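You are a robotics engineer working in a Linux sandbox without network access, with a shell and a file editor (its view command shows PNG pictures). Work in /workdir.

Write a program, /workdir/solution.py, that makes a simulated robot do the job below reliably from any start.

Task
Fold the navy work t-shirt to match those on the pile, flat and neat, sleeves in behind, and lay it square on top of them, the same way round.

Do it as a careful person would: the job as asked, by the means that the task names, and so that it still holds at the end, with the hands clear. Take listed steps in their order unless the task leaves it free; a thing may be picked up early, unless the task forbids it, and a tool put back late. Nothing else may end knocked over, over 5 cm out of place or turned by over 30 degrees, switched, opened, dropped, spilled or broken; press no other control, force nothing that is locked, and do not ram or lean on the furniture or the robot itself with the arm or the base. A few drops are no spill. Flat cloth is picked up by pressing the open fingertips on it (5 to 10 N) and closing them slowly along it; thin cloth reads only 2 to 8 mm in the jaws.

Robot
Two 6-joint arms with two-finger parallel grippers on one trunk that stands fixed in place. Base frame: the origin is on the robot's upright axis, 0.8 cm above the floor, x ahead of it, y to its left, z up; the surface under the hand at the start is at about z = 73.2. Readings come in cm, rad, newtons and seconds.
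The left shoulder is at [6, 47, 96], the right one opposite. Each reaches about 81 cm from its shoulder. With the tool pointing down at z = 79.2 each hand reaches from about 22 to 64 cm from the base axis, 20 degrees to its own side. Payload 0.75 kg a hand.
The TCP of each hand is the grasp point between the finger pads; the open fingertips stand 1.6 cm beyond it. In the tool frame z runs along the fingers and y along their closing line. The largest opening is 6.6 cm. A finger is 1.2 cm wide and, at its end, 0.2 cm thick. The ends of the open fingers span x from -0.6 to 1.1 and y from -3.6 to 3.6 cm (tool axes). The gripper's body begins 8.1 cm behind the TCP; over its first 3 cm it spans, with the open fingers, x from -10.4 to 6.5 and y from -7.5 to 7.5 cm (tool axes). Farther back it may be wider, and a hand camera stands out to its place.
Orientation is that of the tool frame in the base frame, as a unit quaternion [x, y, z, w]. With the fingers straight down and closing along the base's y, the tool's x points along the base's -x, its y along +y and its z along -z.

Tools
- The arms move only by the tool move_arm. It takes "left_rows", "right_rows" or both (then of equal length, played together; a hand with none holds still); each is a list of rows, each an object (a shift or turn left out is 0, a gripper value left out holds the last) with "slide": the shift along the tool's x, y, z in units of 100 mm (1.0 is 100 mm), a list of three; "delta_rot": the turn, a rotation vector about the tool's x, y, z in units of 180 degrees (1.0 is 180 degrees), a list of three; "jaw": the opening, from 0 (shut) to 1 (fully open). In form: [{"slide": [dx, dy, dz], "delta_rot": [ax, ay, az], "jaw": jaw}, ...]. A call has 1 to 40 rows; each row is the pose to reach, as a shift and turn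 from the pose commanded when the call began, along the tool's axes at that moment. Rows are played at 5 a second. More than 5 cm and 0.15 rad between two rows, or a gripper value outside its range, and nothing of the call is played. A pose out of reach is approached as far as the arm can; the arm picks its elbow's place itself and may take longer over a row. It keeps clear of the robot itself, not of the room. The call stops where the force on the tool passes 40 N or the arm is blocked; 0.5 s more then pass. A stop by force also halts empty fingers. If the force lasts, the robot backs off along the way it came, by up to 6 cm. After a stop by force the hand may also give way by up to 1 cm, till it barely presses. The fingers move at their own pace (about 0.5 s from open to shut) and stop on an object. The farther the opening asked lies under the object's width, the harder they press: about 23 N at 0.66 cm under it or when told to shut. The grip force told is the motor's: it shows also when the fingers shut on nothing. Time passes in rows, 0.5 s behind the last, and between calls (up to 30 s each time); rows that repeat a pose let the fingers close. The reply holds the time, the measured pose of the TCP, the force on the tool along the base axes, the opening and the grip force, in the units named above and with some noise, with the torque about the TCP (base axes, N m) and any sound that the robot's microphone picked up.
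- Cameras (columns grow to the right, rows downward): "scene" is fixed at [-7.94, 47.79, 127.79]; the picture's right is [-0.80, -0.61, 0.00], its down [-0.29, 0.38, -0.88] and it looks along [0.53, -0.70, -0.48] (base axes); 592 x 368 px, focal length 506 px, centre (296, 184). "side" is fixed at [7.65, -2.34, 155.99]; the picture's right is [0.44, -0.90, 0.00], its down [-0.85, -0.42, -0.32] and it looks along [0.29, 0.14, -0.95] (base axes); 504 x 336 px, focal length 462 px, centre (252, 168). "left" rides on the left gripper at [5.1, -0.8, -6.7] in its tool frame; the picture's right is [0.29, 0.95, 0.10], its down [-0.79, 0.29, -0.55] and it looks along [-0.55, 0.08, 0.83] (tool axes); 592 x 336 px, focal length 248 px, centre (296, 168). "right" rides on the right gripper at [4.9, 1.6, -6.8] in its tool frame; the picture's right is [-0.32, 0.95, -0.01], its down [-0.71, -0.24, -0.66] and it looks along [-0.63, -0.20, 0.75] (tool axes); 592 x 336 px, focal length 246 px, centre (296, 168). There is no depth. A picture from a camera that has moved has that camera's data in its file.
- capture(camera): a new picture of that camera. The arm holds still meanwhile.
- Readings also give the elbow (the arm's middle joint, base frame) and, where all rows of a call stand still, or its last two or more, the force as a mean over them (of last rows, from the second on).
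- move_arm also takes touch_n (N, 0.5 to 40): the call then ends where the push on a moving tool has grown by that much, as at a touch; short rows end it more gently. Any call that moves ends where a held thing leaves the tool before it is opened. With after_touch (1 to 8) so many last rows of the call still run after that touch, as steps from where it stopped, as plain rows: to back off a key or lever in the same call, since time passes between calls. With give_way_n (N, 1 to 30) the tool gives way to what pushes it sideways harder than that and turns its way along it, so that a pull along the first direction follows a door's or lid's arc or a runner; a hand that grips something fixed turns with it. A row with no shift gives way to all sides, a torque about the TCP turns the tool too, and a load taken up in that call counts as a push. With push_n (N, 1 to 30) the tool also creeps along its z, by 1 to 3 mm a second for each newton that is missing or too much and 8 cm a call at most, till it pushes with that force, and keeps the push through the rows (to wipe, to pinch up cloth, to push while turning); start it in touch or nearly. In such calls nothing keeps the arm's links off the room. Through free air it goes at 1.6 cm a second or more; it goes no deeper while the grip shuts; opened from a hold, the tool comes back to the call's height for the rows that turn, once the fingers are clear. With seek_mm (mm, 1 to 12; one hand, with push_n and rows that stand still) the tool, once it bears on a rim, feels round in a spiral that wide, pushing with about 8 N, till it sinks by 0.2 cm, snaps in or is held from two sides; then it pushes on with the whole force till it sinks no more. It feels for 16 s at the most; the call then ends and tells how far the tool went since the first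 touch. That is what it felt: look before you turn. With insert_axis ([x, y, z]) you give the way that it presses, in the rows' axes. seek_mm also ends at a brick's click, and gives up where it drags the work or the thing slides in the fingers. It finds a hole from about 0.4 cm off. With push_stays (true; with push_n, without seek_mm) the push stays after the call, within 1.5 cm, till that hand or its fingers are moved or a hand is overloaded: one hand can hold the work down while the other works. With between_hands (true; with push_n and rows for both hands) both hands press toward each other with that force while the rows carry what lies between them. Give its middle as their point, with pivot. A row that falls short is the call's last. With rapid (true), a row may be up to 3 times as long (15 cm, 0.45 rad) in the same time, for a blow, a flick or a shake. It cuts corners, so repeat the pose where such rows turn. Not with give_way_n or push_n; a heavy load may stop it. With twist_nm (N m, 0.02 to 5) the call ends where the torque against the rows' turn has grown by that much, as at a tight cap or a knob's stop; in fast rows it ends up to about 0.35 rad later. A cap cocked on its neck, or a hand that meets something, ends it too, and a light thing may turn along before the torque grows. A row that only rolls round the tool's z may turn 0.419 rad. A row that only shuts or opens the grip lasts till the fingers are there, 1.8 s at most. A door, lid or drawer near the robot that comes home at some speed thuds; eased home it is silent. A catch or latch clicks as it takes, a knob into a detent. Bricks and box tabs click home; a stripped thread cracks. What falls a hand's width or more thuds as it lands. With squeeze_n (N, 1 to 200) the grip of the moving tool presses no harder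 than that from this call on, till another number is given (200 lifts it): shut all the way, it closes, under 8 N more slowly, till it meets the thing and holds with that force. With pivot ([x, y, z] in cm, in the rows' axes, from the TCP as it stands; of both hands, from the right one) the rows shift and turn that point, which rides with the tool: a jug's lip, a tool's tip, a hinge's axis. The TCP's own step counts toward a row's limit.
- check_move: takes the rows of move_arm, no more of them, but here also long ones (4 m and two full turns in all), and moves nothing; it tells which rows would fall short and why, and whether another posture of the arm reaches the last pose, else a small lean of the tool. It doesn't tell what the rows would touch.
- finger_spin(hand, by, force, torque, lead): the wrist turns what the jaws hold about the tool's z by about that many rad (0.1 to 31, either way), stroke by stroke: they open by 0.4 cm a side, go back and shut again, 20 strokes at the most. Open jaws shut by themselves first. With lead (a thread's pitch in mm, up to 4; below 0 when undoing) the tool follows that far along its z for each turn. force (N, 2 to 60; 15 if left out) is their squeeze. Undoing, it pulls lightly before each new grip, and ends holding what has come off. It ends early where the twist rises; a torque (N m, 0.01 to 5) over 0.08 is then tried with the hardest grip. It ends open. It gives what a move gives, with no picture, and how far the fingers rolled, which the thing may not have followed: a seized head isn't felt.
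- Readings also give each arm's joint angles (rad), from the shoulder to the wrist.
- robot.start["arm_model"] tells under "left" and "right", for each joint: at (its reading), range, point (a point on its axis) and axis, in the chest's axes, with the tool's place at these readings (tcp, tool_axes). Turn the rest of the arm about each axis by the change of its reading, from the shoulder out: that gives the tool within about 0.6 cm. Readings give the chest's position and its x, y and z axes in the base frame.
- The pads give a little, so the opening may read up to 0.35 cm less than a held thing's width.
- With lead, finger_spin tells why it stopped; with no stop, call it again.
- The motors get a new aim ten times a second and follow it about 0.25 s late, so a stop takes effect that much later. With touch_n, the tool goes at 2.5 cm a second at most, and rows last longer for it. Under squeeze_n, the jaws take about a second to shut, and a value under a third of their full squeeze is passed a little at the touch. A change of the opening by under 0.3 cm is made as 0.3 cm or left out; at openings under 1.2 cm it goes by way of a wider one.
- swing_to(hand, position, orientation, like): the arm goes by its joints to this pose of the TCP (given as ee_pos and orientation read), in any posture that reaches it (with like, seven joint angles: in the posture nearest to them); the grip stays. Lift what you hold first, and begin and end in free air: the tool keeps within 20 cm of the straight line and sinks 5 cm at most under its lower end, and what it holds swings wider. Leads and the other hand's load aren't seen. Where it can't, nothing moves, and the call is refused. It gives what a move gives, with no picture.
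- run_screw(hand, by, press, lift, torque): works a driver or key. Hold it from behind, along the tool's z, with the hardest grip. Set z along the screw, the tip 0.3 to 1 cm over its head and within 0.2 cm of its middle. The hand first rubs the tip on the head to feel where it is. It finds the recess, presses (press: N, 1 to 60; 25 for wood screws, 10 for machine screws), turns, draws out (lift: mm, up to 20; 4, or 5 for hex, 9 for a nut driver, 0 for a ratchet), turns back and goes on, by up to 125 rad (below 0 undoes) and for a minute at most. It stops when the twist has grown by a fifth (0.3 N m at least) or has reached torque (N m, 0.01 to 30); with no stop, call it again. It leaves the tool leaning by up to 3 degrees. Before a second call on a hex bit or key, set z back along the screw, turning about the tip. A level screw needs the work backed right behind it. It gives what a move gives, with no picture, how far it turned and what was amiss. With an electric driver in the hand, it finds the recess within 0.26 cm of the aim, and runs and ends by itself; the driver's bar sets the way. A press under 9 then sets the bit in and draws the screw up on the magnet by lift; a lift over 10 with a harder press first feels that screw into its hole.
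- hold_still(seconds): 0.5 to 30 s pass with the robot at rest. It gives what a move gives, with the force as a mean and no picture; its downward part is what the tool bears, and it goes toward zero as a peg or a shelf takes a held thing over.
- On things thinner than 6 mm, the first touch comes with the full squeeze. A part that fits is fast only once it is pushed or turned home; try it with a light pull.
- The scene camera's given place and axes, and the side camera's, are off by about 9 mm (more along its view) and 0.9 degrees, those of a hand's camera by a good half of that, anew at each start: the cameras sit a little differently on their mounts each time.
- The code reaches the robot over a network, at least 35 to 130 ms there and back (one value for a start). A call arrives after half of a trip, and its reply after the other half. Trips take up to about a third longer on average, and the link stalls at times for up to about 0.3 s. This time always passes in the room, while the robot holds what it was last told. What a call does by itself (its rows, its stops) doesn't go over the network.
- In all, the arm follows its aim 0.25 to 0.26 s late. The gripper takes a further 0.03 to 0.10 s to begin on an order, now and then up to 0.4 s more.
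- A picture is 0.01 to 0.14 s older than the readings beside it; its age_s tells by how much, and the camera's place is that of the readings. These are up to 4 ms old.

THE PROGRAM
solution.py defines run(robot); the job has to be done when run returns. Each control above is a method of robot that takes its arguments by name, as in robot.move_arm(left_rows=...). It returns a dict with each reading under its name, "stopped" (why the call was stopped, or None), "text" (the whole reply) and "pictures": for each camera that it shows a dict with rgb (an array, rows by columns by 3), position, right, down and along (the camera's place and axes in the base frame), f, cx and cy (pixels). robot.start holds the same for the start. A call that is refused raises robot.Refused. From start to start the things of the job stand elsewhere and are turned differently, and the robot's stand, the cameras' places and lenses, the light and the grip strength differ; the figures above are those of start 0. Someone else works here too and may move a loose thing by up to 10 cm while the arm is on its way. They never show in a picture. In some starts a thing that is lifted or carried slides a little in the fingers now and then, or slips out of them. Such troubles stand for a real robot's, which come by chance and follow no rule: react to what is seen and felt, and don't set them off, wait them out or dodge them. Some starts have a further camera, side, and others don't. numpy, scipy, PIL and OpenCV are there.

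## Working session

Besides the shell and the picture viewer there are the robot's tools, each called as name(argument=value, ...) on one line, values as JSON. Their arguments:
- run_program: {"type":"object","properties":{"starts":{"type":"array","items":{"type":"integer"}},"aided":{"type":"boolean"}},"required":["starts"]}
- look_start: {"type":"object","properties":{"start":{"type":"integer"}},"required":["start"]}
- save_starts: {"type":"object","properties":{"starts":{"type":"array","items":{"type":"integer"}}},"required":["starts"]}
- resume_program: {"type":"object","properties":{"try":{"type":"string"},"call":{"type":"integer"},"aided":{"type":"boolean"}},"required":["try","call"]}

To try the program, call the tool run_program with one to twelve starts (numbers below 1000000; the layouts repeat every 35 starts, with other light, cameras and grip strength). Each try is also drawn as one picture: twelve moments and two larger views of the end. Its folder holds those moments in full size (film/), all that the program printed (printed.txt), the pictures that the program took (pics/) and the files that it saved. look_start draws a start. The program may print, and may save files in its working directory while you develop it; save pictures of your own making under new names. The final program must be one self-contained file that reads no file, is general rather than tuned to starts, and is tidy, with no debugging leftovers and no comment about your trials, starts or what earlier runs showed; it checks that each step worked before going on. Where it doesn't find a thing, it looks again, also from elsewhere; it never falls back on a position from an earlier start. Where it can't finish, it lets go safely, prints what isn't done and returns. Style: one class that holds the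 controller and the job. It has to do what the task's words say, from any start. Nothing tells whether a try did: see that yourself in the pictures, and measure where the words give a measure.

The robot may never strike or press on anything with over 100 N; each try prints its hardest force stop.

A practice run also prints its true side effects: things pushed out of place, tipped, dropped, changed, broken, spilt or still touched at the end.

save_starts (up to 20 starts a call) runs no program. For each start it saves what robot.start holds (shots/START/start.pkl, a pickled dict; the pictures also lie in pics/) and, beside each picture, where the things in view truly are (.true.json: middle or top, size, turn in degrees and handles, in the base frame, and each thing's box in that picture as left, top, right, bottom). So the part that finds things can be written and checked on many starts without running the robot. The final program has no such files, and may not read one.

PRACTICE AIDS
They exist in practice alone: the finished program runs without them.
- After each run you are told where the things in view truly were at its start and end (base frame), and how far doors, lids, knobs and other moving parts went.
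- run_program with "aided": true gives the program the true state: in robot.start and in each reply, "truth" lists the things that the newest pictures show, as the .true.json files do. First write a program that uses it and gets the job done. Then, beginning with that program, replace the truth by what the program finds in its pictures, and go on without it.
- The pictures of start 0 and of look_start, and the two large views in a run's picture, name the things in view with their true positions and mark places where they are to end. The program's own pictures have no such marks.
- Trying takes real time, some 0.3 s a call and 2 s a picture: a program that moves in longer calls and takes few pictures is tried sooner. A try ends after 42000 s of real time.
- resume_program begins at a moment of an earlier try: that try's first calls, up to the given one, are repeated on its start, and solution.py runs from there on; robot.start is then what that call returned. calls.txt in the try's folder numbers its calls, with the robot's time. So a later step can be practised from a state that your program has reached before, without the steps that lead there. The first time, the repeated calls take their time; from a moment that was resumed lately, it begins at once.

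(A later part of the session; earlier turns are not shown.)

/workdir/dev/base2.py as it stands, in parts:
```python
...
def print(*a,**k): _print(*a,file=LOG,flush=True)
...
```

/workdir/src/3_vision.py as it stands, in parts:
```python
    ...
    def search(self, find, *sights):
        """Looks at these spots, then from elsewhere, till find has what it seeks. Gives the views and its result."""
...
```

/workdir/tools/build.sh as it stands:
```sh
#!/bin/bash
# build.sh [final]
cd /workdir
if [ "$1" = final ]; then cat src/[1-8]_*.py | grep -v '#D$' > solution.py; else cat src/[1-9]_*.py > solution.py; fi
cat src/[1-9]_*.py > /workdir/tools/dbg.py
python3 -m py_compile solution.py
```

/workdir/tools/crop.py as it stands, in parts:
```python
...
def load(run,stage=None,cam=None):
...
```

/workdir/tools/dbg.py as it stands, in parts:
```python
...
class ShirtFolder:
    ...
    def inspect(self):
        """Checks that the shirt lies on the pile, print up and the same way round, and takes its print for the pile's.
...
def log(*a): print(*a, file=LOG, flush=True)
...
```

```bash
cd /workdir && grep -h "^truth c" runs/069_start434/log.txt | tail -1; grep -h "shoulder: print" runs/06[69]_start*/log.txt | sed 's/.*fit//' | tr '\n' ';'; echo; cat tools/tru.py; python3 tools/tru.py 069 2>&1 | head -20; cat tools/reg.py | head -40
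```

```text
truth centre=[49.7,-36.3,78.1] corners=[[66.4,-48.7,78.0],[65.2,-20.1,77.2],[32.6,-24.9,79.3],[34.3,-50.4,78.1]] top_z=80.5 own_corners=[[62.5,-32.5,77.8],[62.0,-39.0,77.1],[56.3,-32.8,79.0],[59.0,-40.3,77.2]] lies_open=0.29 neck=[67.7,-35.3,77.2] pile [49.9, -36.1, 76.0] 7.0 low 51.1 -36.4 74.0 5.0
 0.74 tips [array([16.91, -7.74])]; 0.74 tips [array([19.26, -8.03])]; 0.78 tips [array([18.13, -7.48])]; 0.73 tips [array([17.21, -6.56])]; 0.72 tips [array([16.41, -7.25])]; 0.80 tips [array([17.06, -8.83]), array([19.14, -6.78])]; 0.77 tips [array([18.08, -6.48])]; 0.63 tips [array([18.04, -6.57])]; 0.72 tips [array([15.67, -7.36]), array([17.54, -5.1 ])]; 0.83 tips [array([17.57, -8.6 ]), array([19.31, -7.11])]; 0.64 tips [array([17.52, -7.29])]; 0.75 tips [array([19.67, -7.26])]; 0.74 tips [array([16.95, -7.03])]; 0.74 tips [array([17.48, -6.51])]; 0.62 tips [array([18.44, -6.77])]; 0.77 tips [array([17.03, -6.22])]; 0.76 tips [array([17.27, -6.95])]; 0.77 tips [array([18.05, -6.69])]; 0.78 tips []; 0.75 tips [array([17.99, -7.42])]; 0.81 tips [array([18.96, -7.95])]; 0.77 tips []; 0.78 tips [array([17.38, -5.86])]; 0.79 tips [array([19.19, -6.55])];
# tru.py RUN: the packet's true corners and neck in the top pile shirt's frame
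import sys,re,glob,json,numpy as np
np.set_printoptions(precision=1,suppress=True,linewidth=200)
R=[]
for r in sys.argv[1:]:
  for f in sorted(glob.glob(f'/workdir/runs/{r}_start*/log.txt'),key=lambda f:int(f.split('start')[1][:-8])):
    t=open(f).read()
    if '=== check' not in t: continue
    L=[l for l in t.split('\n') if l.startswith('truth c')]
    if not L: continue
    l=L[-1];g=lambda k:np.array(json.loads(re.search(' '+k+r'=(\S+)',l)[1]))
    m=re.search(r'pile (\[.*\]) (\S+) low (\S+) (\S+) \S+ (\S+)',l);p=np.array(json.loads(m[1]));a=np.radians(float(m[2]));M=np.array([[np.cos(a),-np.sin(a)],[np.sin(a),np.cos(a)]])
    loc=lambda q:(q[...,:2]-p[:2])@M
    c=loc(g('corners'));c=c[np.argsort(np.arctan2(c[:,1],c[:,0])%(2*np.pi))]
    row=np.r_[c.ravel(),loc(g('neck')),loc(g('centre')),g('top_z')-p[2],loc(g('own_corners')[:2]).ravel()];R.append(row)
    print('%4s'%f.split('start')[1][:-8],' '.join('%5.1f'%x for x in row))
print('      topL        botL        botR        topR        neck        centre      top   hemR        hemL')
for n,x in(('med',np.median(R,0)),('std',np.std(R,0))):print('%4s'%n,' '.join('%5.1f'%v for v in x))
 434  17.1  14.0 -15.8  13.2 -17.2 -12.3  14.8 -14.5  17.8  -1.4  -0.2  -0.2   4.5  12.9   2.0  11.7  -4.4
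 435  16.4  14.6 -17.9  10.9 -16.9 -13.5  14.9 -15.1  17.7  -1.1  -0.9  -0.5   4.6   9.9   0.6  11.6  -5.3
 436  14.8  11.2 -18.2  12.5 -17.1 -14.7  13.8 -16.1  16.7  -0.8  -2.1  -1.3   4.9   8.7  -0.5  11.4  -7.4
 437  17.3  13.7 -18.1  12.0 -17.4 -12.8  15.6 -14.6  18.0  -0.7  -1.2  -0.2   4.8   8.1   0.0   9.5  -4.9
 438  15.7  14.6 -18.4  12.8 -17.3 -14.4  16.2 -14.2  17.8   0.5  -1.7   0.1   4.4   9.1   4.1   9.7  -2.1
 440  16.8  15.6 -17.3  11.7 -15.8 -14.0  14.4 -14.2  17.5  -0.4  -0.4   0.2   5.3  10.5   2.2  11.0  -5.7
 441  18.6  13.2 -16.3  11.6 -17.8 -12.5  14.6 -14.0  18.1  -1.2  -0.5  -0.3   5.1  10.5   0.9   9.8  -3.8
 442  14.0  13.8 -18.5  11.9 -17.0 -14.5  14.1 -13.7  16.0   0.8  -2.7  -0.4   5.0   8.1   2.5   9.7  -4.0
 443  15.6  16.2 -17.9  15.2 -18.2 -11.6  15.2 -12.8  17.8   0.4  -2.1   2.0   5.3   8.5   6.3   7.1   1.2
 445  14.8  13.9 -17.3  12.7 -17.7 -13.6  12.9 -16.0  16.0  -0.6  -2.0  -0.6   5.8   8.8   2.4  11.8  -6.3
 446  16.1  13.9 -17.6  13.0 -18.2 -11.0  14.6 -14.8  16.7   0.0  -1.6   0.4   4.5   9.5   1.5  10.6  -6.4
 447  15.5  14.9 -19.1  11.4 -17.8 -13.7  14.7 -14.5  17.2  -0.2  -1.8  -0.2   4.8   7.9   2.6  10.7  -5.4
      topL        botL        botR        topR        neck        centre      top   hemR        hemL
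 med  15.9  14.0 -17.9  12.2 -17.4 -13.6  14.7 -14.5  17.6  -0.5  -1.6  -0.2   4.9   8.9   2.1  10.6  -5.1
 std   1.2   1.2   0.9   1.1   0.6   1.1   0.8   0.9   0.7   0.7   0.8   0.8   0.4   1.4   1.8   1.3   2.2
import sys,re,glob,subprocess,os,json,numpy as np
np.set_printoptions(precision=2,suppress=True,linewidth=200)
num=lambda s:np.array([float(x) for x in re.findall(r'-?\d+\.?\d*(?:e-?\d+)?',s)])
hd=lambda a:np.array([np.cos(np.radians(a)),np.sin(np.radians(a))])
def hands(l): return {h:(num(p),num(e),float(ln),float(w),float(f)) for h,p,e,ln,w,f in re.findall(r'\| ([lr]) \[(.*?)\] e=\[(.*?)\] ln=(\d+).*?w=([\d.]+)/(\d+)',l)}
D=[];os.environ['FIRST']='1'
for r in sys.argv[1:]:
    c=f'/tmp/edges{r}.txt'
    if not os.path.exists(c): open(c,'w').write(subprocess.run(['python3','tools/edges.py',r],capture_output=True,text=True).stdout)
    for l in open(c):
        t=l.split()
        if not t[0].isdigit(): continue
        e=np.array(t[1:17],float); T=open(f'runs/{r}_start{t[0]}/log.txt').read(); L=T.split('\n')
        while any(l.startswith('TIGHT') for l in L):
            i=[l.startswith('TIGHT') for l in L].index(True); del L[i-2:i+1]
        if e[6]<-23 or '=== lay' in T.split('=== half')[0]: continue
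        f={}
        sp=num([l for l in L if l.startswith('span')][-1]); f['len']=sp[0]; ax=f['axis']=sp[2]; f['dlen']=sp[1]-sp[0]
        s=[l for l in L if l.startswith('shoulder: print')][-1]; n=num(s); pm=n[:2]; f['ax-print']=ax-n[2]; f['notip']=float(len(n)<5)
        n=num([l for l in L if l.startswith('shoulder: tip')][-1]); f['ax-tip']=ax-n[2]; sh=n[3:5]
        fe=[num(l) for l in L if l.startswith('fold end')]; wa=fe[-1][2:]
        f['moved']=(fe[-1][2:]-fe[0][2:])@hd(ax+90); f['printoff']=(sh-pm)@hd(ax+90)
        f['ax-fold']=ax+90-np.degrees(np.arctan2(*(fe[-1][:2]-wa)[::-1]))
        I=[i for i,l in enumerate(L) if l.startswith('PINCH sides')]
        R=[hands(L[i-2])['r'] for i in I if 'right' in L[i]][-1]; Lf=hands(L[I[-1]-2])['l']
        f['latR']=(R[0][:2]-sh)@hd(ax+90); f['latL']=(Lf[0][:2]-wa)@hd(ax+90); f['alongL']=(Lf[0][:2]-wa)@hd(ax); f['leanR']=R[2]; f['leanL']=Lf[2]
        f['span']=np.linalg.norm(R[0][:2]-Lf[0][:2])
        H=[hands(l) for l in L[I[-1]:I[-1]+30] if l[:1]=='['][0]; f['wR']=H['r'][3]; f['wL']=H['l'][3]; f['dz']=H['l'][1][2]-H['r'][1][2]; f['taut']=np.linalg.norm(H['l'][0]-H['r'][0])-f['span']
        f['zR']=R[0][2]; f['zL']=Lf[0][2]
        p=num([l for l in L[:I[0]] if l.startswith('pile [')][-1]); f['px'],f['py'],f['pa']=p[:3]
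        f['height']=num([l for l in L if l.startswith('table')][0])[1]
        f['size']=num([l for l in L if l.startswith('pile (')][-1].replace('float64',''))[4]
        for st in('spread','half'):
            i=[i for i,l in enumerate(L) if l.startswith('PINCH '+st)][-1]; H=[hands(l) for l in L[i:i+5] if l[:1]=='['][0]; f[st+'L']=H['l'][3]; f[st+'R']=H['r'][3]
        tl=[l for l in L[I[-1]:I[-1]+30] if l.startswith('truth')][0]; Hh=[hands(l) for l in L[I[-1]:L.index(tl,I[-1])] if l[:1]=='['][-1]
        oc=num(tl.split('own_corners=')[1])[:12].reshape(4,3); nk=num(tl.split('neck=')[1])[:3]; ce=num(tl.split('centre=')[1])[:3]; o=Hh['l'][0].copy(); o[2]+=num([l for l in L if l.startswith('table')][0])[0]
        A=np.array([[*hd(p[2]),0],[*hd(p[2]+90),0],[0,0,1]]); ridge=A@(Hh['r'][0]-Hh['l'][0]); f['rx'],f['ry'],f['rz']=ridge
        if os.environ.get('T'):
          for nm,q in zip(('hemR','hemL','slL','slR','neck','cen'),[*oc,nk,ce]):
            for a,v in zip('xyz',A@(q-o)): f[nm+a]=v
```

```bash
cd /workdir && cat > tools/finreg.py <<'EOF'
import pickle,numpy as np,sys
O=pickle.load(open('/workdir/view/finall.pkl','rb'));N=np.linalg.norm
F=[];Y=[]
for r,o in O.items():
    m,a,f=o['print'];u=np.array([np.cos(np.radians(a)),np.sin(np.radians(a))]);w=np.array([-u[1],u[0]])
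    d=o['w0']-o['sh'];e=o['ends']
    F.append(dict(L=N(d),dL=N(o['w1']-o['sh'])-N(d),text=np.nan_to_num(o['text'][0],nan=-12.3),pw=(m-o['w0'])@u,shp=(o['sh']-m)@u,shy=(o['sh']-m)@w,wy=(o['w0']-m)@w,drop=o['drop'],dx=o['dock'][0][0],dy=o['dock'][0][1],da=o['dock'][1],
      moved=(o['w1']-o['w0'])[1],pa0=a,ax=np.degrees(np.arctan2(d[1],d[0])),w0x=o['w0'][0],w0y=o['w0'][1],shx=o['sh'][0],shY=o['sh'][1],mx=m[0],my=m[1],wid=N(e['left']-e['right']),size0=o['size'][0],size1=o['size'][1],poff=np.cross(d/N(d),m-o['sh']),calls=min(o['calls'],35)))
    i=o['ins'][0];Y.append(dict(bot=i[0],top=i[1],miss=(i[0]+i[1])/2,len=i[1]-i[0],beyond=i[2],px=i[3],py=i[4],pa=i[5],L=N(d)))
for y in Y[0]:
    v=np.array([k[y] for k in Y]);c=[]
    for x in F[0]:
        t=np.array([k[x] for k in F]);c.append((abs(np.corrcoef(t,v)[0,1]),x,np.polyfit(t,v,1)[0]))
    print('%-6s %.1f sd %.2f:'%(y,v.mean(),v.std()),' '.join('%s %.2f(%.2f)'%(x,r,s) for r,x,s in sorted(c)[::-1][:6]))
print({x:'%.1f/%.2f'%(np.mean([k[x] for k in F]),np.std([k[x] for k in F])) for x in F[0]})
EOF
python3 tools/finreg.py 2>&1 | grep -v Deprec
```

```text
  moved=(o['w1']-o['w0'])[1],pa0=a,ax=np.degrees(np.arctan2(d[1],d[0])),w0x=o['w0'][0],w0y=o['w0'][1],shx=o['sh'][0],shY=o['sh'][1],mx=m[0],my=m[1],wid=N(e['left']-e['right']),size0=o['size'][0],size1=o['size'][1],poff=np.cross(d/N(d),m-o['sh']),calls=min(o['calls'],35)))
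bot    -18.3 sd 1.26: drop 0.41(-0.29) shx 0.34(0.48) L 0.31(-0.41) da 0.30(0.11) text 0.29(0.46) shp 0.26(-0.40)
top    17.2 sd 0.96: wy 0.53(-0.55) size1 0.52(2.15) size0 0.45(0.85) poff 0.39(-0.77) my 0.35(-0.49) pa0 0.32(-0.17)
miss   -0.6 sd 0.90: wy 0.39(-0.37) size1 0.30(1.16) ax 0.28(0.14) w0y 0.27(0.41) dy 0.24(0.18) size0 0.24(0.42)
len    35.5 sd 1.32: shx 0.51(-0.75) drop 0.48(0.35) L 0.47(0.65) text 0.43(-0.72) shp 0.36(0.58) size1 0.34(1.97)
beyond 1.6 sd 0.79: size0 0.28(-0.43) L 0.27(0.22) shx 0.22(-0.19) shp 0.20(0.19) calls 0.20(0.05) w0y 0.17(-0.22)
px     1.6 sd 0.95: wy 0.62(-0.62) mx 0.47(-0.69) my 0.41(-0.57) poff 0.40(-0.77) pw 0.39(0.52) ax 0.38(0.20)
py     1.0 sd 0.73: wy 0.37(-0.29) my 0.36(-0.39) poff 0.31(-0.46) shx 0.27(-0.22) text 0.25(-0.23) w0x 0.25(-0.46)
pa     -0.0 sd 3.05: wy 0.52(1.71) my 0.43(1.94) poff 0.40(2.44) ax 0.37(-0.63) size0 0.35(-2.12) size1 0.32(-4.30)
L      28.3 sd 0.96: L 1.00(1.00) shx 0.91(-0.98) shp 0.70(0.81) pw 0.56(0.75) wid 0.48(1.11) drop 0.46(0.25)
{'L': '28.3/0.96', 'dL': '0.5/0.23', 'text': '-11.8/0.79', 'pw': '18.4/0.71', 'shp': '9.7/0.83', 'shy': '-13.5/0.48', 'wy': '-11.5/0.94', 'drop': '26.0/1.81', 'dx': '46.8/1.82', 'dy': '-22.0/1.24', 'da': '-51.3/3.41', 'moved': '3.0/1.56', 'pa0': '195.0/1.85', 'ax': '11.0/1.79', 'w0x': '63.0/0.39', 'w0y': '15.6/0.60', 'shx': '35.3/0.89', 'shY': '10.3/0.87', 'mx': '48.2/0.66', 'my': '-0.2/0.68', 'wid': '42.1/0.42', 'size0': '35.7/0.50', 'size1': '27.7/0.23', 'poff': '-12.8/0.49', 'calls': '26.3/2.85'}
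```

```bash
cd /workdir && cat > tools/dreg.py <<'EOF'
# regression of the packet's true shape at the first check on what was seen before
import sys,re,glob,json,numpy as np
np.set_printoptions(precision=2,suppress=True,linewidth=200)
num=lambda s:np.array([float(x) for x in re.findall(r'-?\d+\.?\d*(?:e-?\d+)?',s.replace('float64',''))])
hd=lambda a:np.array([np.cos(np.radians(a)),np.sin(np.radians(a))]);N=np.linalg.norm
F=[];Y=[];names=[]
for r in sys.argv[1:]:
  for f in sorted(glob.glob(f'/workdir/runs/{r}_start*/log.txt')):
    t=open(f).read();m=re.search(r'^inspect(.*)\n(truth c.*)',t,re.M)
    if not m or 'shoulder: print' not in t or '=== lay' in t.split('=== half')[0]:continue
    i=num(m[1]);l=m[2];g=lambda k:np.array(json.loads(re.search(' '+k+r'=(\S+)',l)[1]))
    q=re.search(r'pile (\[.*\]) (\S+) low',l);p=np.array(json.loads(q[1]));a=float(q[2]);M=np.array([hd(a),hd(a+90)]).T;loc=lambda q:(q[...,:2]-p[:2])@M
    c=loc(g('corners'));c=c[np.argsort(np.arctan2(c[:,1],c[:,0])%(2*np.pi))];nk=loc(g('neck'));ce=loc(g('centre'))
    y=dict(zip('tLx tLy bLx bLy bRx bRy tRx tRy'.split(),c.ravel()),nx=nk[0],ny=nk[1],cx=ce[0],cy=ce[1],z=g('top_z')-p[2],shear=(c[0,0]+c[1,0]-c[2,0]-c[3,0])/2,len=nk[0]-(c[1,0]+c[2,0])/2,wb=c[1,1]-c[2,1],wt=c[0,1]-c[3,1],px=i[5],py=i[6],pa=i[4])
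    L=t[:m.start()].split('\n');last=lambda k:[l for l in L if l.startswith(k)]
    n=num(last('shoulder: print')[-1]);pm,pa=n[:2],n[2]+180;u,w=hd(pa),hd(pa+90);sh=num(last('shoulder: tip')[-1])[3:5];w0,w1=[num(l)[2:] for l in last('fold end')[-2:]];d=w0-sh
    pp=num(last('pile [')[-1]);ps=last('PINCH sides');ph=num(last('PINCH half')[-1])
    l=[l for l in L[L.index(last('shoulder: tip')[-1]):] if l.startswith('truth c')][0];nk0=g('neck')[:2];oc=g('own_corners')[:2,:2]
    x=dict(L=N(d),pw=(pm-w0)@u,shp=(sh-pm)@u,shy=(sh-pm)@w,wy=(w0-pm)@w,dx=pp[0],dy=pp[1],da=pp[2],moved=(w1-w0)[1],poff=(pm-sh)@np.array([-d[1],d[0]])/N(d),wL=num(ps[-1])[1],wR=num([l for l in ps if 'right' in l][-1])[1],
       hL=ph[1],Tn=(nk0-w0)@u,Tshn=(nk0-sh)@u,Tshy=(nk0-sh)@w,ex=((pp[:2]-p[:2])@M)[0],ey=((pp[:2]-p[:2])@M)[1],ea=pp[2]-a,h=num(last('table')[0])[1],s1=num(last('pile (')[-1])[4])
    F.append(x);Y.append(y);names.append((r,f.split('start')[1][:-8]))
run=np.array([n[0] for n in names])
def col(D,k):
    v=np.array([d[k] for d in D],float);o=v.copy()
    for r in set(run):o[run==r]-=v[run==r].mean()
    return o,v.mean()
if __name__=='__main__':
  print(len(F))
  for y in Y[0]:
    v,mu=col(Y,y);c=[(abs(np.corrcoef(col(F,x)[0],v)[0,1]),x,np.polyfit(col(F,x)[0],v,1)[0]) for x in F[0]]
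    print('%-5s %.1f sd %.2f:'%(y,mu,v.std()),' '.join('%s %.2f(%.2f)'%(x,r,s) for r,x,s in sorted(c)[::-1][:5]))
  print({x:'%.1f/%.2f'%(col(F,x)[1],col(F,x)[0].std()) for x in F[0]})
EOF
python3 tools/dreg.py 049 052 057 058 061 062 066 069
```

```text
Traceback (most recent call last):
  File "/workdir/tools/dreg.py", line 14, in <module>
    y=dict(zip('tLx tLy bLx bLy bRx bRy tRx tRy'.split(),c.ravel()),nx=nk[0],ny=nk[1],cx=ce[0],cy=ce[1],z=g('top_z')-p[2],shear=(c[0,0]+c[1,0]-c[2,0]-c[3,0])/2,len=nk[0]-(c[1,0]+c[2,0])/2,wb=c[1,1]-c[2,1],wt=c[0,1]-c[3,1],px=i[5],py=i[6],pa=i[4])
                                                                                                                                                                                                                                 ~^^^
IndexError: index 5 is out of bounds for axis 0 with size 5
```

```bash
cd /workdir && grep -h "^inspect" runs/049_start302/log.txt runs/052_start313/log.txt runs/058_start339/log.txt | head; sed -i 's/px=i\[5\],py=i\[6\],pa=i\[4\]/px=i[-2],py=i[-1],pa=i[-3]/' tools/dreg.py; python3 tools/dreg.py 049 052 057 058 061 062 066 069
```

```text
inspect beyond 1.5 fit 0.75 angle 0.0 [ 2.18 -0.86]
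inspect beyond 2.7 fit 0.76 angle 4.8 [-0.31  0.12]
inspect beyond 3.3 ends -15.9 19.6 fit 0.74 angle -7.1 [1.37 0.97]
inspect beyond 1.4 ends -16.4 17.5 fit 0.77 angle 5.9 [-1.79  0.54]
86
tLx   16.0 sd 1.45: da 0.40(-0.17) pw 0.38(0.78) wL 0.37(-8.29) dx 0.37(-0.32) wy 0.32(-0.47)
tLy   14.0 sd 0.95: ea 0.39(0.28) ey 0.37(0.66) poff 0.37(-0.72) wy 0.29(-0.28) shy 0.26(-0.49)
bLx   -17.7 sd 1.37: poff 0.38(-1.08) dx 0.36(-0.29) da 0.34(-0.14) wL 0.31(-6.40) wy 0.30(-0.42)
bLy   12.4 sd 1.09: ey 0.41(0.84) poff 0.40(-0.90) shp 0.35(0.41) L 0.35(0.37) wy 0.30(-0.33)
bRx   -17.0 sd 0.79: L 0.49(-0.38) shp 0.47(-0.40) dx 0.34(-0.16) Tn 0.33(-0.27) da 0.28(-0.06)
bRy   -13.3 sd 0.91: wL 0.49(-6.84) ey 0.44(0.75) Tn 0.27(0.25) ea 0.25(-0.17) Tshy 0.23(-0.44)
tRx   15.1 sd 0.94: pw 0.31(0.41) s1 0.30(0.97) da 0.29(-0.08) dx 0.27(-0.15) dy 0.26(-0.27)
tRy   -14.3 sd 1.14: wR 0.40(-8.01) ey 0.34(0.74) wy 0.21(-0.24) h 0.18(-1.92) Tshy 0.18(-0.43)
nx    17.1 sd 1.11: Tn 0.43(0.49) wL 0.40(-6.72) dx 0.37(-0.25) pw 0.35(0.55) poff 0.30(-0.69)
ny    -0.2 sd 1.11: wy 0.28(0.32) L 0.28(-0.30) ea 0.27(0.22) ex 0.24(-0.73) shp 0.21(-0.25)
cx    -1.2 sd 0.94: wL 0.40(-5.67) dx 0.34(-0.19) da 0.29(-0.08) poff 0.28(-0.54) wR 0.25(4.03)
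cy    -0.1 sd 0.52: ey 0.67(0.66) L 0.43(0.22) poff 0.38(-0.40) Tn 0.37(0.20) wy 0.36(-0.19)
z     4.7 sd 0.36: dx 0.26(-0.06) moved 0.25(-0.06) da 0.25(-0.03) wR 0.20(-1.25) wy 0.10(-0.04)
shear 0.1 sd 1.35: wL 0.36(-7.49) L 0.33(0.43) Tn 0.32(0.45) poff 0.32(-0.89) ea 0.29(-0.29)
len   34.5 sd 0.97: Tn 0.47(0.47) L 0.34(0.32) pw 0.33(0.45) wL 0.32(-4.73) dy 0.20(-0.22)
wb    25.7 sd 1.18: wL 0.31(5.53) poff 0.20(-0.48) shp 0.19(0.24) wy 0.18(-0.21) moved 0.15(0.12)
wt    28.3 sd 1.29: wR 0.40(9.14) da 0.29(0.11) moved 0.28(0.24) ea 0.19(0.19) shy 0.19(-0.49)
px    1.5 sd 0.90: pw 0.55(0.70) wy 0.41(-0.38) wL 0.39(-5.34) Tn 0.39(0.36) dx 0.39(-0.21)
py    1.2 sd 0.80: poff 0.55(-0.90) wy 0.40(-0.32) Tshy 0.39(-0.66) shy 0.39(-0.62) wR 0.22(-3.12)
pa    -1.6 sd 3.44: wy 0.68(2.39) poff 0.52(3.68) da 0.41(0.41) dx 0.35(0.73) shp 0.35(-1.30)
{'L': '27.9/1.03', 'pw': '17.7/0.70', 'shp': '10.1/0.93', 'shy': '-13.6/0.50', 'wy': '-12.1/0.98', 'dx': '46.8/1.67', 'dy': '-21.8/0.90', 'da': '-50.3/3.43', 'moved': '3.5/1.51', 'poff': '-13.0/0.49', 'wL': '0.4/0.07', 'wR': '0.6/0.06', 'hL': '0.4/0.03', 'Tn': '34.4/0.97', 'Tshn': '6.6/0.72', 'Tshy': '14.0/0.48', 'ex': '-0.4/0.37', 'ey': '-0.3/0.53', 'ea': '0.3/1.35', 'h': '3.6/0.11', 's1': '27.7/0.29'}
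```

```bash
cd /workdir && cat > tools/dreg2.py <<'EOF'
from dreg import *
import itertools
obs='L pw shp shy wy dx dy da moved poff wL wR hL h s1'.split()
for y in Y: y.update(Lx=(y['tLx']+y['bLx'])/2,Rx=(y['tRx']+y['bRx'])/2,Ly=(y['tLy']+y['bLy'])/2,Ry=(y['tRy']+y['bRy'])/2)
def loo(ks,v):
    A=np.array([col(F,k)[0] for k in ks]).T;H=A@np.linalg.pinv(A);return np.std((v-H@v)/(1-np.diag(H))),np.linalg.pinv(A)@v
for y in 'Lx Rx Ly Ry bLy tLy bRy tRy bLx nx ny cy len py'.split():
    v=col(Y,y)[0];ks=[];best=v.std()
    while True:
        s,k=min((loo(ks+[k],v)[0],k) for k in obs if k not in ks)
        if s>best*0.98:break
        ks.append(k);best=s
    print('%-4s %.1f %.2f -> %.2f'%(y,col(Y,y)[1],v.std(),best),*['%s %.2f'%p for p in zip(ks,loo(ks,v)[1])] if ks else '')
for r in sorted(set(run)): print(r,*['%s %.1f/%.1f'%(k,np.mean([d[k] for d,q in zip(Y,run) if q==r]),np.std([d[k] for d,q in zip(Y,run) if q==r])) for k in 'Lx Rx Ly Ry len'.split()])
EOF
cd tools && python3 dreg2.py 049 052 057 058 061 062 066 069
```

```text
Lx   -0.9 1.32 -> 1.13 dx -0.26 wL -5.77 poff -0.72
Rx   -1.0 0.65 -> 0.53 dx -0.13 shp -0.27 s1 0.66
Ly   13.2 0.76 -> 0.62 poff -0.76 moved 0.13 shp 0.17
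Ry   -13.8 0.78 -> 0.70 wR -4.74 h -2.51 wL -3.90
bLy  12.4 1.09 -> 0.98 poff -0.77 shp 0.32
tLy  14.0 0.95 -> 0.86 poff -0.85 da 0.08
bRy  -13.3 0.91 -> 0.77 wL -7.88 h -2.45
tRy  -14.3 1.14 -> 1.04 wR -8.24 wy -0.26
bLx  -17.7 1.37 -> 1.21 poff -0.83 dx -0.24 wL -4.68
nx   17.1 1.11 -> 0.92 wL -4.88 dx -0.23 pw 0.43
ny   -0.2 1.11 -> 1.08 L -0.30
cy   -0.1 0.52 -> 0.44 L 0.20 poff -0.38 s1 -0.51
len  34.5 0.97 -> 0.92 L 0.32
py   1.2 0.80 -> 0.64 poff -0.99 wR -3.03 s1 -0.56
049 Lx -0.5/1.4 Rx 0.0/0.8 Ly 13.4/1.0 Ry -14.0/1.3 len 34.7/0.7
052 Lx -1.4/1.7 Rx -0.5/0.5 Ly 12.6/0.4 Ry -14.0/0.7 len 34.5/0.4
057 Lx -0.6/1.1 Rx -1.1/0.5 Ly 13.5/0.4 Ry -13.4/0.6 len 34.6/0.8
058 Lx 0.1/1.4 Rx -1.0/0.7 Ly 13.1/0.5 Ry -13.9/0.6 len 34.3/0.8
061 Lx -2.1/1.5 Rx -0.8/0.6 Ly 13.2/0.6 Ry -13.9/0.6 len 33.8/2.1
062 Lx -1.1/1.4 Rx -1.3/0.6 Ly 12.9/0.9 Ry -14.1/0.6 len 34.3/0.8
066 Lx -0.9/1.1 Rx -1.2/0.9 Ly 13.2/0.8 Ry -13.5/0.9 len 34.6/0.7
069 Lx -0.9/1.0 Rx -1.6/0.4 Ly 13.3/1.0 Ry -13.8/0.7 len 34.8/0.8
```

```bash
cd /workdir && cat src/var.json; tools/build.sh
```

```text
{}
```

run_program(starts=[461,462,464,485,486,491,492,494], aided=true)

```text
start 461: the program ran to its end; ended at 263 s after 159 calls; force stops 0; side effects: none; picture: runs/079_start461/film.png
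truly, at the start (base frame, cm): navy work t-shirt middle [44.9, 1.3, 76.1], its own corners (two of the hem, then the upper outer ends) [[29.5, -11.0, 74.6], [32.6, 18.5, 74.8], [55.7, 23.0, 74.9], [44.0, -17.7, 76.8]], the middle of its top edge [58.5, 2.6, 75.2], 32% lying open; folded work t-shirt middle [49.3, -40.7, 77.3], turned -77.0 degrees; folded work t-shirt middle [49.7, -41.0, 75.3], turned -80.0 degrees
truly, at the end (base frame, cm): navy work t-shirt middle [47.1, -39.6, 79.6], its own corners (two of the hem, then the upper outer ends) [[56.2, -38.1, 78.8], [59.2, -41.4, 79.7], [54.9, -35.7, 79.4], [56.4, -43.0, 78.4]], the middle of its top edge [65.1, -34.5, 78.7], 29% lying open; folded work t-shirt middle [48.4, -39.3, 77.3], turned -78.0 degrees; folded work t-shirt middle [48.6, -39.9, 75.3], turned -78.0 degrees

start 462: the program ran to its end; ended at 241 s after 157 calls; force stops 0; side effects: none; picture: runs/079_start462/film.png
truly, at the start (base frame, cm): navy work t-shirt middle [35.0, -2.2, 74.9], its own corners (two of the hem, then the upper outer ends) [[19.8, -14.7, 73.3], [22.4, 14.9, 73.6], [45.5, 19.7, 73.6], [34.4, -21.2, 75.6]], the middle of its top edge [48.6, -0.6, 74.0], 32% lying open
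truly, at the end (base frame, cm): navy work t-shirt middle [43.9, -50.1, 78.2], its own corners (two of the hem, then the upper outer ends) [[56.7, -47.5, 77.6], [57.1, -55.2, 77.2], [52.0, -49.8, 78.9], [53.9, -55.7, 77.2]], the middle of its top edge [61.8, -49.6, 77.2], 28% lying open; folded work t-shirt middle [44.4, -50.7, 76.1], turned -88.0 degrees; folded work t-shirt middle [44.8, -50.7, 74.1], turned -90.0 degrees

start 464: the program ran to its end; ended at 252 s after 171 calls; force stops 0; side effects: none; picture: runs/079_start464/film.png
truly, at the start (base frame, cm): navy work t-shirt middle [41.7, 12.8, 76.7], its own corners (two of the hem, then the upper outer ends) [[34.5, -5.5, 75.2], [22.4, 21.6, 75.4], [40.2, 37.0, 75.4], [50.4, -4.1, 77.4]], the middle of its top edge [52.8, 20.8, 75.8], 32% lying open; folded work t-shirt middle [52.0, -32.7, 77.9], turned -82.0 degrees; folded work t-shirt middle [52.5, -33.0, 75.9], turned -84.0 degrees
truly, at the end (base frame, cm): navy work t-shirt middle [50.1, -32.3, 80.1], its own corners (two of the hem, then the upper outer ends) [[61.3, -29.5, 79.9], [62.0, -35.1, 79.3], [58.1, -30.1, 81.1], [60.3, -36.5, 79.1]], the middle of its top edge [68.2, -28.0, 79.1], 28% lying open; folded work t-shirt middle [50.4, -31.8, 77.9], turned -81.0 degrees; folded work t-shirt middle [51.6, -31.9, 75.9], turned -82.0 degrees

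start 485: the program ran to its end; ended at 266 s after 175 calls; force stops 0; side effects: none; picture: runs/079_start485/film.png
truly, at the start (base frame, cm): navy work t-shirt middle [46.3, 2.4, 74.9], its own corners (two of the hem, then the upper outer ends) [[33.7, -12.7, 73.3], [30.8, 16.9, 73.6], [52.6, 25.9, 73.6], [49.2, -16.4, 75.6]], the middle of its top edge [59.4, 6.5, 74.0], 32% lying open; folded work t-shirt middle [46.8, -39.7, 76.1], turned -102.0 degrees; folded work t-shirt middle [47.0, -40.8, 74.1], turned -105.0 degrees
truly, at the end (base frame, cm): navy work t-shirt middle [45.9, -38.3, 78.4], its own corners (two of the hem, then the upper outer ends) [[58.4, -36.4, 78.4], [54.6, -40.4, 78.6], [53.2, -35.2, 78.7], [51.5, -44.3, 77.2]], the middle of its top edge [61.8, -40.7, 77.3], 28% lying open; folded work t-shirt middle [46.0, -38.7, 76.1], turned -102.0 degrees; folded work t-shirt middle [47.0, -40.1, 74.1], turned -104.0 degrees

start 486: the program ran to its end; ended at 249 s after 163 calls; force stops 0; side effects: none; picture: runs/079_start486/film.png
truly, at the start (base frame, cm): navy work t-shirt middle [40.6, 7.6, 75.7], its own corners (two of the hem, then the upper outer ends) [[30.4, -9.2, 74.2], [23.1, 19.5, 74.4], [43.2, 31.8, 74.5], [46.4, -10.5, 76.4]], the middle of its top edge [52.9, 13.6, 74.8], 32% lying open; folded work t-shirt middle [48.7, -38.0, 76.9], turned -92.0 degrees; folded work t-shirt middle [49.2, -39.1, 74.9], turned -95.0 degrees
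truly, at the end (base frame, cm): navy work t-shirt middle [47.3, -37.6, 79.0], its own corners (two of the hem, then the upper outer ends) [[59.4, -36.6, 78.1], [63.6, -43.9, 78.1], [53.8, -35.4, 79.5], [52.1, -43.6, 78.0]], the middle of its top edge [65.1, -37.5, 78.1], 28% lying open; folded work t-shirt middle [48.1, -37.1, 76.9], turned -91.0 degrees; folded work t-shirt middle [49.1, -38.3, 74.9], turned -93.0 degrees; punch comb middle [51.8, 65.9, 77.5], turned -90.0 degrees

start 491: the program ran to its end; ended at 251 s after 162 calls; force stops 0; side effects: none; picture: runs/079_start491/film.png
truly, at the start (base frame, cm): navy work t-shirt middle [46.6, 5.2, 76.0], its own corners (two of the hem, then the upper outer ends) [[31.0, -6.8, 74.4], [34.6, 22.6, 74.7], [57.9, 26.7, 74.7], [45.4, -13.8, 76.7]], the middle of its top edge [60.3, 6.3, 75.1], 32% lying open
truly, at the end (base frame, cm): navy work t-shirt middle [59.3, -39.7, 79.3], its own corners (two of the hem, then the upper outer ends) [[71.1, -34.5, 78.7], [71.3, -40.8, 78.6], [67.7, -35.8, 80.5], [68.8, -45.1, 78.4]], the middle of its top edge [77.4, -37.6, 78.4], 29% lying open; folded work t-shirt middle [60.2, -40.0, 77.2], turned -82.0 degrees; folded work t-shirt middle [60.4, -40.6, 75.2], turned -83.0 degrees

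start 492: the program ran to its end; ended at 277 s after 174 calls; force stops 0; side effects: none; picture: runs/079_start492/film.png
truly, at the start (base frame, cm): navy work t-shirt middle [32.5, 6.1, 76.0], its own corners (two of the hem, then the upper outer ends) [[17.5, -6.7, 74.4], [19.6, 22.9, 74.7], [42.6, 28.2, 74.7], [32.2, -12.9, 76.7]], the middle of its top edge [46.0, 7.9, 75.1], 32% lying open
truly, at the end (base frame, cm): navy work t-shirt middle [44.1, -45.7, 79.4], its own corners (two of the hem, then the upper outer ends) [[57.0, -43.2, 78.7], [56.6, -50.8, 78.3], [52.1, -45.7, 80.5], [55.3, -50.2, 78.2]], the middle of its top edge [60.6, -43.5, 78.3], 27% lying open; folded work t-shirt middle [44.2, -45.0, 77.2], turned -86.0 degrees; folded work t-shirt middle [44.8, -45.8, 75.1], turned -89.0 degrees

start 494: the program ran to its end; ended at 230 s after 151 calls; force stops 0; side effects: none; picture: runs/079_start494/film.png
truly, at the start (base frame, cm): navy work t-shirt middle [46.4, 0.4, 76.2], its own corners (two of the hem, then the upper outer ends) [[29.6, -10.0, 74.6], [36.2, 19.0, 74.9], [59.7, 20.6, 74.9], [43.2, -18.4, 76.9]], the middle of its top edge [60.1, 0.1, 75.3], 32% lying open
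truly, at the end (base frame, cm): navy work t-shirt middle [49.0, -49.9, 79.5], its own corners (two of the hem, then the upper outer ends) [[58.7, -45.1, 79.3], [61.4, -52.3, 79.0], [56.3, -46.4, 80.5], [58.3, -54.2, 78.5]], the middle of its top edge [67.8, -46.8, 78.6], 29% lying open; folded work t-shirt middle [50.1, -49.7, 77.4], turned -83.0 degrees; folded work t-shirt middle [51.2, -50.1, 75.4], turned -84.0 degrees
```

```bash
cd /workdir; python3 tools/tru.py 079; for s in 461 462 464 485 486 491 492 494; do echo $s $(grep -hE "^(span|PINCH sides|inspect|TUG|LEAD)" runs/079_start$s/log.txt | sed -E "s/([0-9]\.[0-9]{2})[0-9]+/\1/g; s/PINCH sides//; s/[{}'():]//g; s/inspect//"); done; python3 tools/pk.py 4 $(for s in 461 462 464 485 486 491 492 494; do echo 079_$s:return:right; done)
```

```text
 461  15.7  14.8 -16.4  12.3 -17.8 -13.1  15.5 -13.3  17.3   1.2  -1.3  -0.0   5.6   7.9  -0.4  10.1  -4.3
 462  17.5  15.0 -17.3  12.5 -17.9 -12.2  15.0 -12.8  17.4   0.5  -0.5   0.6   4.4  12.4   2.8  12.5  -4.9
 464  18.1  12.9 -17.2  10.9 -17.0 -13.5  16.3 -13.4  18.2   1.0  -0.4  -0.4   4.5  11.1   0.6  10.9  -5.1
 485  16.9  13.8 -16.0  12.8 -16.9 -13.0  14.9 -14.4  15.9   1.3  -0.2   0.4   5.1  11.7   4.8   8.8   0.1
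 486  15.0  13.7 -17.5  12.5 -15.6 -13.8  15.6 -14.5  17.0  -0.1  -0.8  -0.5   5.2  11.3   0.7  15.6  -6.5
 491  17.5  13.7 -17.8  12.3 -17.8 -11.5  14.4 -14.9  17.4  -0.0  -0.8   0.4   4.5  11.6   3.9  10.9  -2.3
 492  17.1  13.3 -16.9  10.4 -17.7 -12.1  13.5 -14.5  16.5   0.4  -0.1  -0.7   4.9  12.9   0.9  12.0  -6.7
 494  15.8  15.4 -17.0  12.6 -16.4 -14.0  16.0 -13.8  17.9   0.7  -1.1  -0.1   4.7   9.1   3.5  10.9  -4.0
      topL        botL        botR        topR        neck        centre      top   hemR        hemL
 med  17.0  13.8 -17.1  12.4 -17.4 -13.0  15.2 -14.1  17.3   0.6  -0.6  -0.0   4.8  11.4   1.8  10.9  -4.6
 std   1.0   0.8   0.5   0.8   0.8   0.8   0.8   0.7   0.7   0.5   0.4   0.5   0.4   1.6   1.8   1.9   2.1
461 span 28.47 28.99 axis 13.39 0 right 0.5, 25.0 0 left 0.34, 24.9 LEAD -0.90 beyond 1.3 ends -17.0 17.5 fit 0.78 angle -0.0 [2.58 1.4 ]
462 span 28.63 28.88 axis 23.36 0 right 0.56, 26.9 0 left 0.4, 21.6 LEAD 1.90 beyond 1.1 ends -17.0 17.5 fit 0.69 angle -5.8 [2.01 2.3 ]
464 span 28.46 28.87 axis 17.63 0 right 0.59, 18.6 0 left 0.65, 19.1 LEAD 1.81 beyond 1.7 ends -17.1 18.8 fit 0.75 angle -3.1 [2.53 1.18]
485 span 29.91 30.40 axis 14.32 0 right 0.55, 30.6 0 left 0.23, 30.8 LEAD -1.15 beyond 1.5 ends -17.0 17.3 fit 0.81 angle -2.9 [3.12 0.66]
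486 span 25.24 25.70 axis 14.20 0 right 0.55, 32.1 0 left 0.31, 31.9 LEAD -0.44 beyond 0.6 ends -16.9 16.1 fit 0.72 angle 2.0 [1.02 0.86]
491 span 29.36 29.36 axis 23.43 0 right 0.54, 32.9 0 left 0.36, 33.2 LEAD 1.58 beyond 1.2 ends -17.4 18.3 fit 0.79 angle -1.7 [2.08 2.44]
492 span 26.92 27.42 axis 16.56 0 right 0.54, 26.3 0 left 0.41, 16.5 LEAD 2.07 beyond 1.2 ends -16.4 17.5 fit 0.69 angle -5.9 [1.28 1.42]
494 span 29.13 29.78 axis 22.40 0 right 0.62, 20.9 0 left 0.36, 28.1 LEAD -0.09 beyond 1.7 ends -17.8 17.8 fit 0.82 angle -2.0 [2.16 1.74]
```

View /workdir/view/a.png

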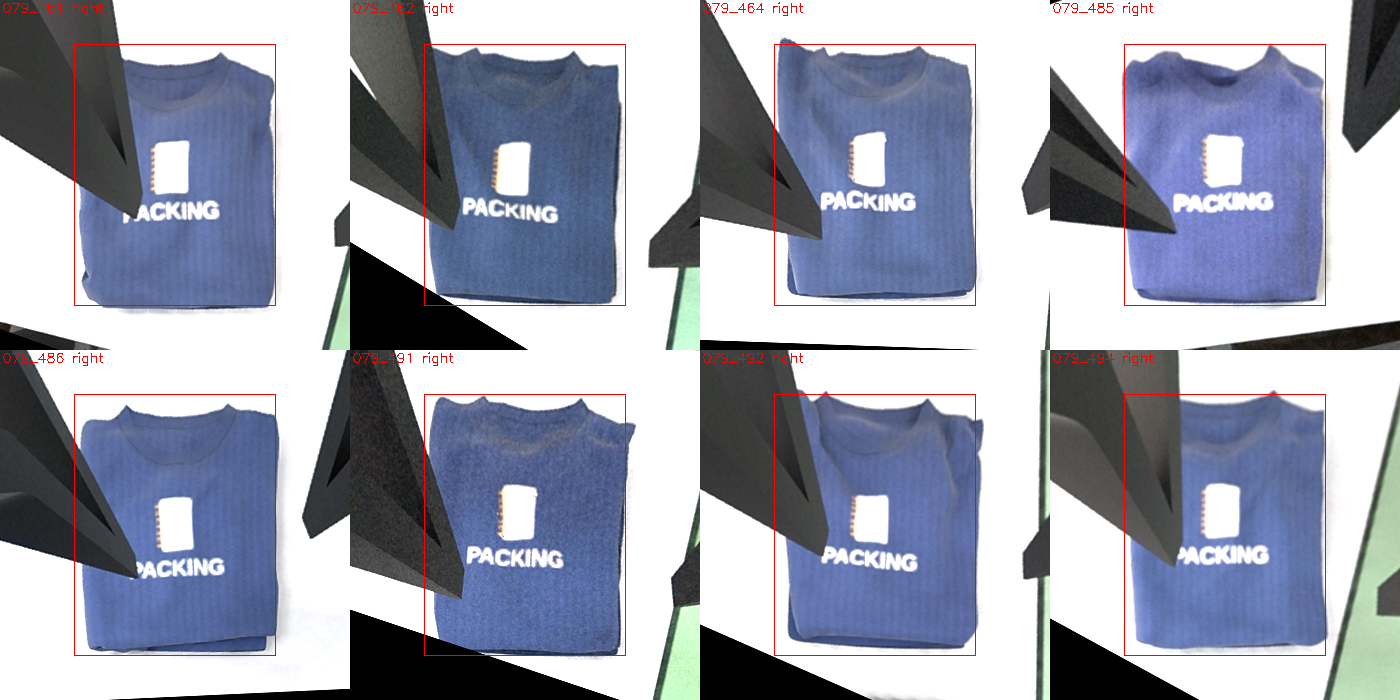

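```bash
cd /workdir && cat >> tools/finreg.py <<'EOF'
R=list(O)
for f,r in zip(F,R): f['h2f']={'067':30.6,'070':29.8}.get(r[:3],30.3);f['lead']=min(0.22*(f['da']+55)+0.35*(f['dy']+22)-.65,2.2);f['edge']=O[r]['edge'];f['pinx']=(O[r]['ends']['left'][0]+O[r]['ends']['right'][0])/2
def loo(ks,v):
    A=np.array([[1]+[k[x] for x in ks] for k in F]);H=A@np.linalg.pinv(A);return np.std((v-H@v)/(1-np.diag(H))),(np.linalg.pinv(A)@v)[1:]
for y,ks in (('L','text'),('L','text wid'),('L','text wid drop'),('L','text wid edge'),('L','wid edge h2f'),('L','wid edge h2f pinx'),('len','text wid edge'),('len','wid edge h2f'),('len','text'),('len','text edge'),('miss','lead'),('miss','da dy dx'),('pa','lead wy'),('pa','da dy dx wy'),('px','da dy dx wy L'),('miss','da dy dx wy L')):
    v=np.array([k[y] for k in Y]);s,c=loo(ks.split(),v);print(y,'%.2f -> %.2f'%(v.std(),s),*['%s %.2f'%p for p in zip(ks.split(),c)])
print(*['%.0f:%.1f'%(f['edge'],f['L']+f['h2f']-30.3) for f in sorted(F,key=lambda f:f['edge'])])
EOF
python3 tools/finreg.py 2>&1 | tail -17
```

```text
L 0.96 -> 0.89 text -0.53
L 0.96 -> 0.84 text -0.38 wid 0.87
L 0.96 -> 0.81 text -0.22 wid 0.81 drop 0.16
L 0.96 -> 0.79 text -0.09 wid 0.61 edge 0.11
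L 0.96 -> 0.75 wid 0.70 edge 0.13 h2f -0.80
L 0.96 -> 0.77 wid 0.71 edge 0.13 h2f -0.84 pinx -0.02
len 1.32 -> 1.17 text -0.21 wid 0.26 edge 0.16
len 1.32 -> 1.16 wid 0.35 edge 0.19 h2f -0.65
len 1.32 -> 1.24 text -0.72
len 1.32 -> 1.17 text -0.22 edge 0.17
miss 0.90 -> 0.90 lead 0.28
miss 0.90 -> 0.91 da 0.11 dy 0.12 dx -0.15
pa 3.05 -> 2.66 lead -0.69 wy 1.71
pa 3.05 -> 2.76 da -0.28 dy -0.01 dx 0.25 wy 1.83
px 0.95 -> 0.74 da 0.16 dy -0.02 dx -0.18 wy -0.66 L 0.16
miss 0.90 -> 0.83 da 0.14 dy 0.04 dx -0.23 wy -0.46 L -0.05
17:27.6 17:27.3 17:27.6 17:27.2 17:28.0 17:28.1 17:27.7 18:27.1 18:29.5 18:27.3 18:27.4 18:26.9 18:28.0 18:28.0 18:27.2 18:27.2 18:28.5 18:27.1 18:28.3 19:27.0 19:27.7 19:28.0 19:27.3 19:27.0 19:28.0 19:29.4 19:28.6 19:27.1 20:27.3 20:28.2 20:26.7 20:27.8 22:29.2 22:26.4 22:27.7 22:28.1 22:29.5 23:28.6 23:29.1 23:29.3 24:29.0 24:30.4 24:29.2 24:28.6 24:28.6 25:29.7 25:29.4 25:29.0 26:29.4 27:28.8 27:28.4 27:28.5 28:30.4 28:27.9 28:29.0 30:28.7 30:30.1
```

```bash
cd /workdir && python3 - <<'EOF'
import re
p='tools/dreg.py';t=open(p).read()
t=t.replace("hL=ph[1],","hL=ph[1],far=np.interp(num(last('table')[0])[2]*8+num(last('table')[0])[3],(20,24),(0,1)),ang=(w0-sh)@w,hemR=(oc[0]-w0)@u,hemL=(oc[1]-w0)@u,tries=len(ps),")
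open(p,'w').write(t)
EOF
cat > tools/dreg3.py <<'EOF'
from dreg import *
for y,f in zip(Y,F): y.update(Lx=(y['tLx']+y['bLx'])/2,Rx=(y['tRx']+y['bRx'])/2,Ly=(y['tLy']+y['bLy'])/2,Ry=(y['tRy']+y['bRy'])/2);y.update({k:f[k] for k in 'L Tn hemR hemL pw shp Tshn tries wR'.split()})
def fit(y,ks):
    v=col(Y,y)[0];A=np.array([col(F,k)[0] for k in ks]).T;P=np.linalg.pinv(A);c=P@v;s=np.std(v-A@c)
    print('%-5s %.1f %.2f -> %.2f'%(y,col(Y,y)[1],v.std(),s),*['%s %.2f±%.2f'%p for p in zip(ks,c,s*N(P,axis=1))])
for y in 'L Tn pw shp Tshn hemR hemL len nx bRx tries wR py cy'.split():fit(y,['far'])
for y in 'Lx Rx Ly Ry py ny cy shear'.split():fit(y,'shy wy da wL'.split())
for r in sorted(set(run)): print(r,*['%s %.1f/%.1f'%(k,np.mean([d[k] for d,q in zip(F,run) if q==r]),np.std([d[k] for d,q in zip(F,run) if q==r])) for k in 'shy wy poff ex ey ea'.split()])
EOF
cd tools; python3 dreg3.py 049 052 057 058 061 062 066 069 079
```

```text
L     27.9 1.06 -> 0.81 far 1.56±0.19
Tn    34.5 1.00 -> 0.88 far 1.11±0.20
pw    17.8 0.73 -> 0.73 far 0.19±0.17
shp   10.0 0.92 -> 0.68 far 1.39±0.16
Tshn  6.6 0.72 -> 0.69 far -0.48±0.16
hemR  26.2 2.47 -> 2.43 far -0.99±0.57
hemL  26.4 1.53 -> 1.53 far -0.20±0.36
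len   34.4 0.97 -> 0.95 far 0.50±0.22
nx    17.1 1.08 -> 1.07 far 0.36±0.25
bRx   -17.0 0.79 -> 0.73 far -0.66±0.17
tries 2.0 0.14 -> 0.14 far 0.01±0.03
wR    0.6 0.06 -> 0.06 far 0.01±0.01
py    1.2 0.78 -> 0.77 far 0.27±0.18
cy    -0.1 0.52 -> 0.49 far 0.39±0.11
Lx    -0.8 1.28 -> 1.10 shy -0.42±0.24 wy -0.28±0.13 da -0.11±0.04 wL -4.31±1.62
Rx    -1.0 0.65 -> 0.59 shy -0.04±0.13 wy 0.06±0.07 da -0.08±0.02 wL 0.27±0.86
Ly    13.2 0.75 -> 0.64 shy -0.51±0.14 wy -0.33±0.07 da 0.02±0.02 wL -0.02±0.94
Ry    -13.7 0.76 -> 0.72 shy -0.15±0.16 wy -0.18±0.08 da -0.00±0.02 wL -1.53±1.07
py    1.2 0.78 -> 0.64 shy -0.61±0.14 wy -0.36±0.07 da 0.02±0.02 wL 1.13±0.95
ny    -0.1 1.07 -> 1.01 shy -0.32±0.22 wy 0.32±0.12 da -0.02±0.03 wL 2.36±1.49
cy    -0.1 0.52 -> 0.45 shy -0.13±0.10 wy -0.21±0.05 da 0.02±0.01 wL -1.95±0.66
shear 0.2 1.34 -> 1.22 shy -0.38±0.27 wy -0.34±0.14 da -0.03±0.04 wL -4.58±1.80
049 shy -13.7/0.7 wy -12.1/1.0 poff -13.1/0.6 ex -0.5/0.4 ey -0.3/0.5 ea 0.7/1.9
052 shy -13.5/0.3 wy -12.1/0.8 poff -13.0/0.4 ex -0.2/0.3 ey -0.3/0.3 ea 0.5/1.3
057 shy -13.7/0.3 wy -12.3/0.9 poff -13.2/0.3 ex -0.3/0.5 ey -0.2/0.7 ea -0.1/1.4
058 shy -13.6/0.5 wy -12.5/0.8 poff -13.2/0.4 ex -0.3/0.4 ey -0.3/0.5 ea 0.2/1.7
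061 shy -13.7/0.7 wy -11.9/1.3 poff -13.0/0.4 ex -0.5/0.4 ey -0.3/0.2 ea 1.4/0.6
062 shy -13.8/0.4 wy -12.0/1.0 poff -13.1/0.5 ex -0.5/0.4 ey -0.4/0.4 ea 0.3/1.3
066 shy -13.4/0.5 wy -11.8/1.0 poff -12.8/0.6 ex -0.5/0.2 ey -0.3/0.6 ea -0.2/1.1
069 shy -13.4/0.4 wy -11.8/1.1 poff -12.8/0.5 ex -0.5/0.3 ey -0.3/0.6 ea -0.3/1.0
079 shy -13.6/0.4 wy -11.7/0.7 poff -12.9/0.3 ex -0.3/0.3 ey -0.3/0.6 ea 0.0/1.2
```

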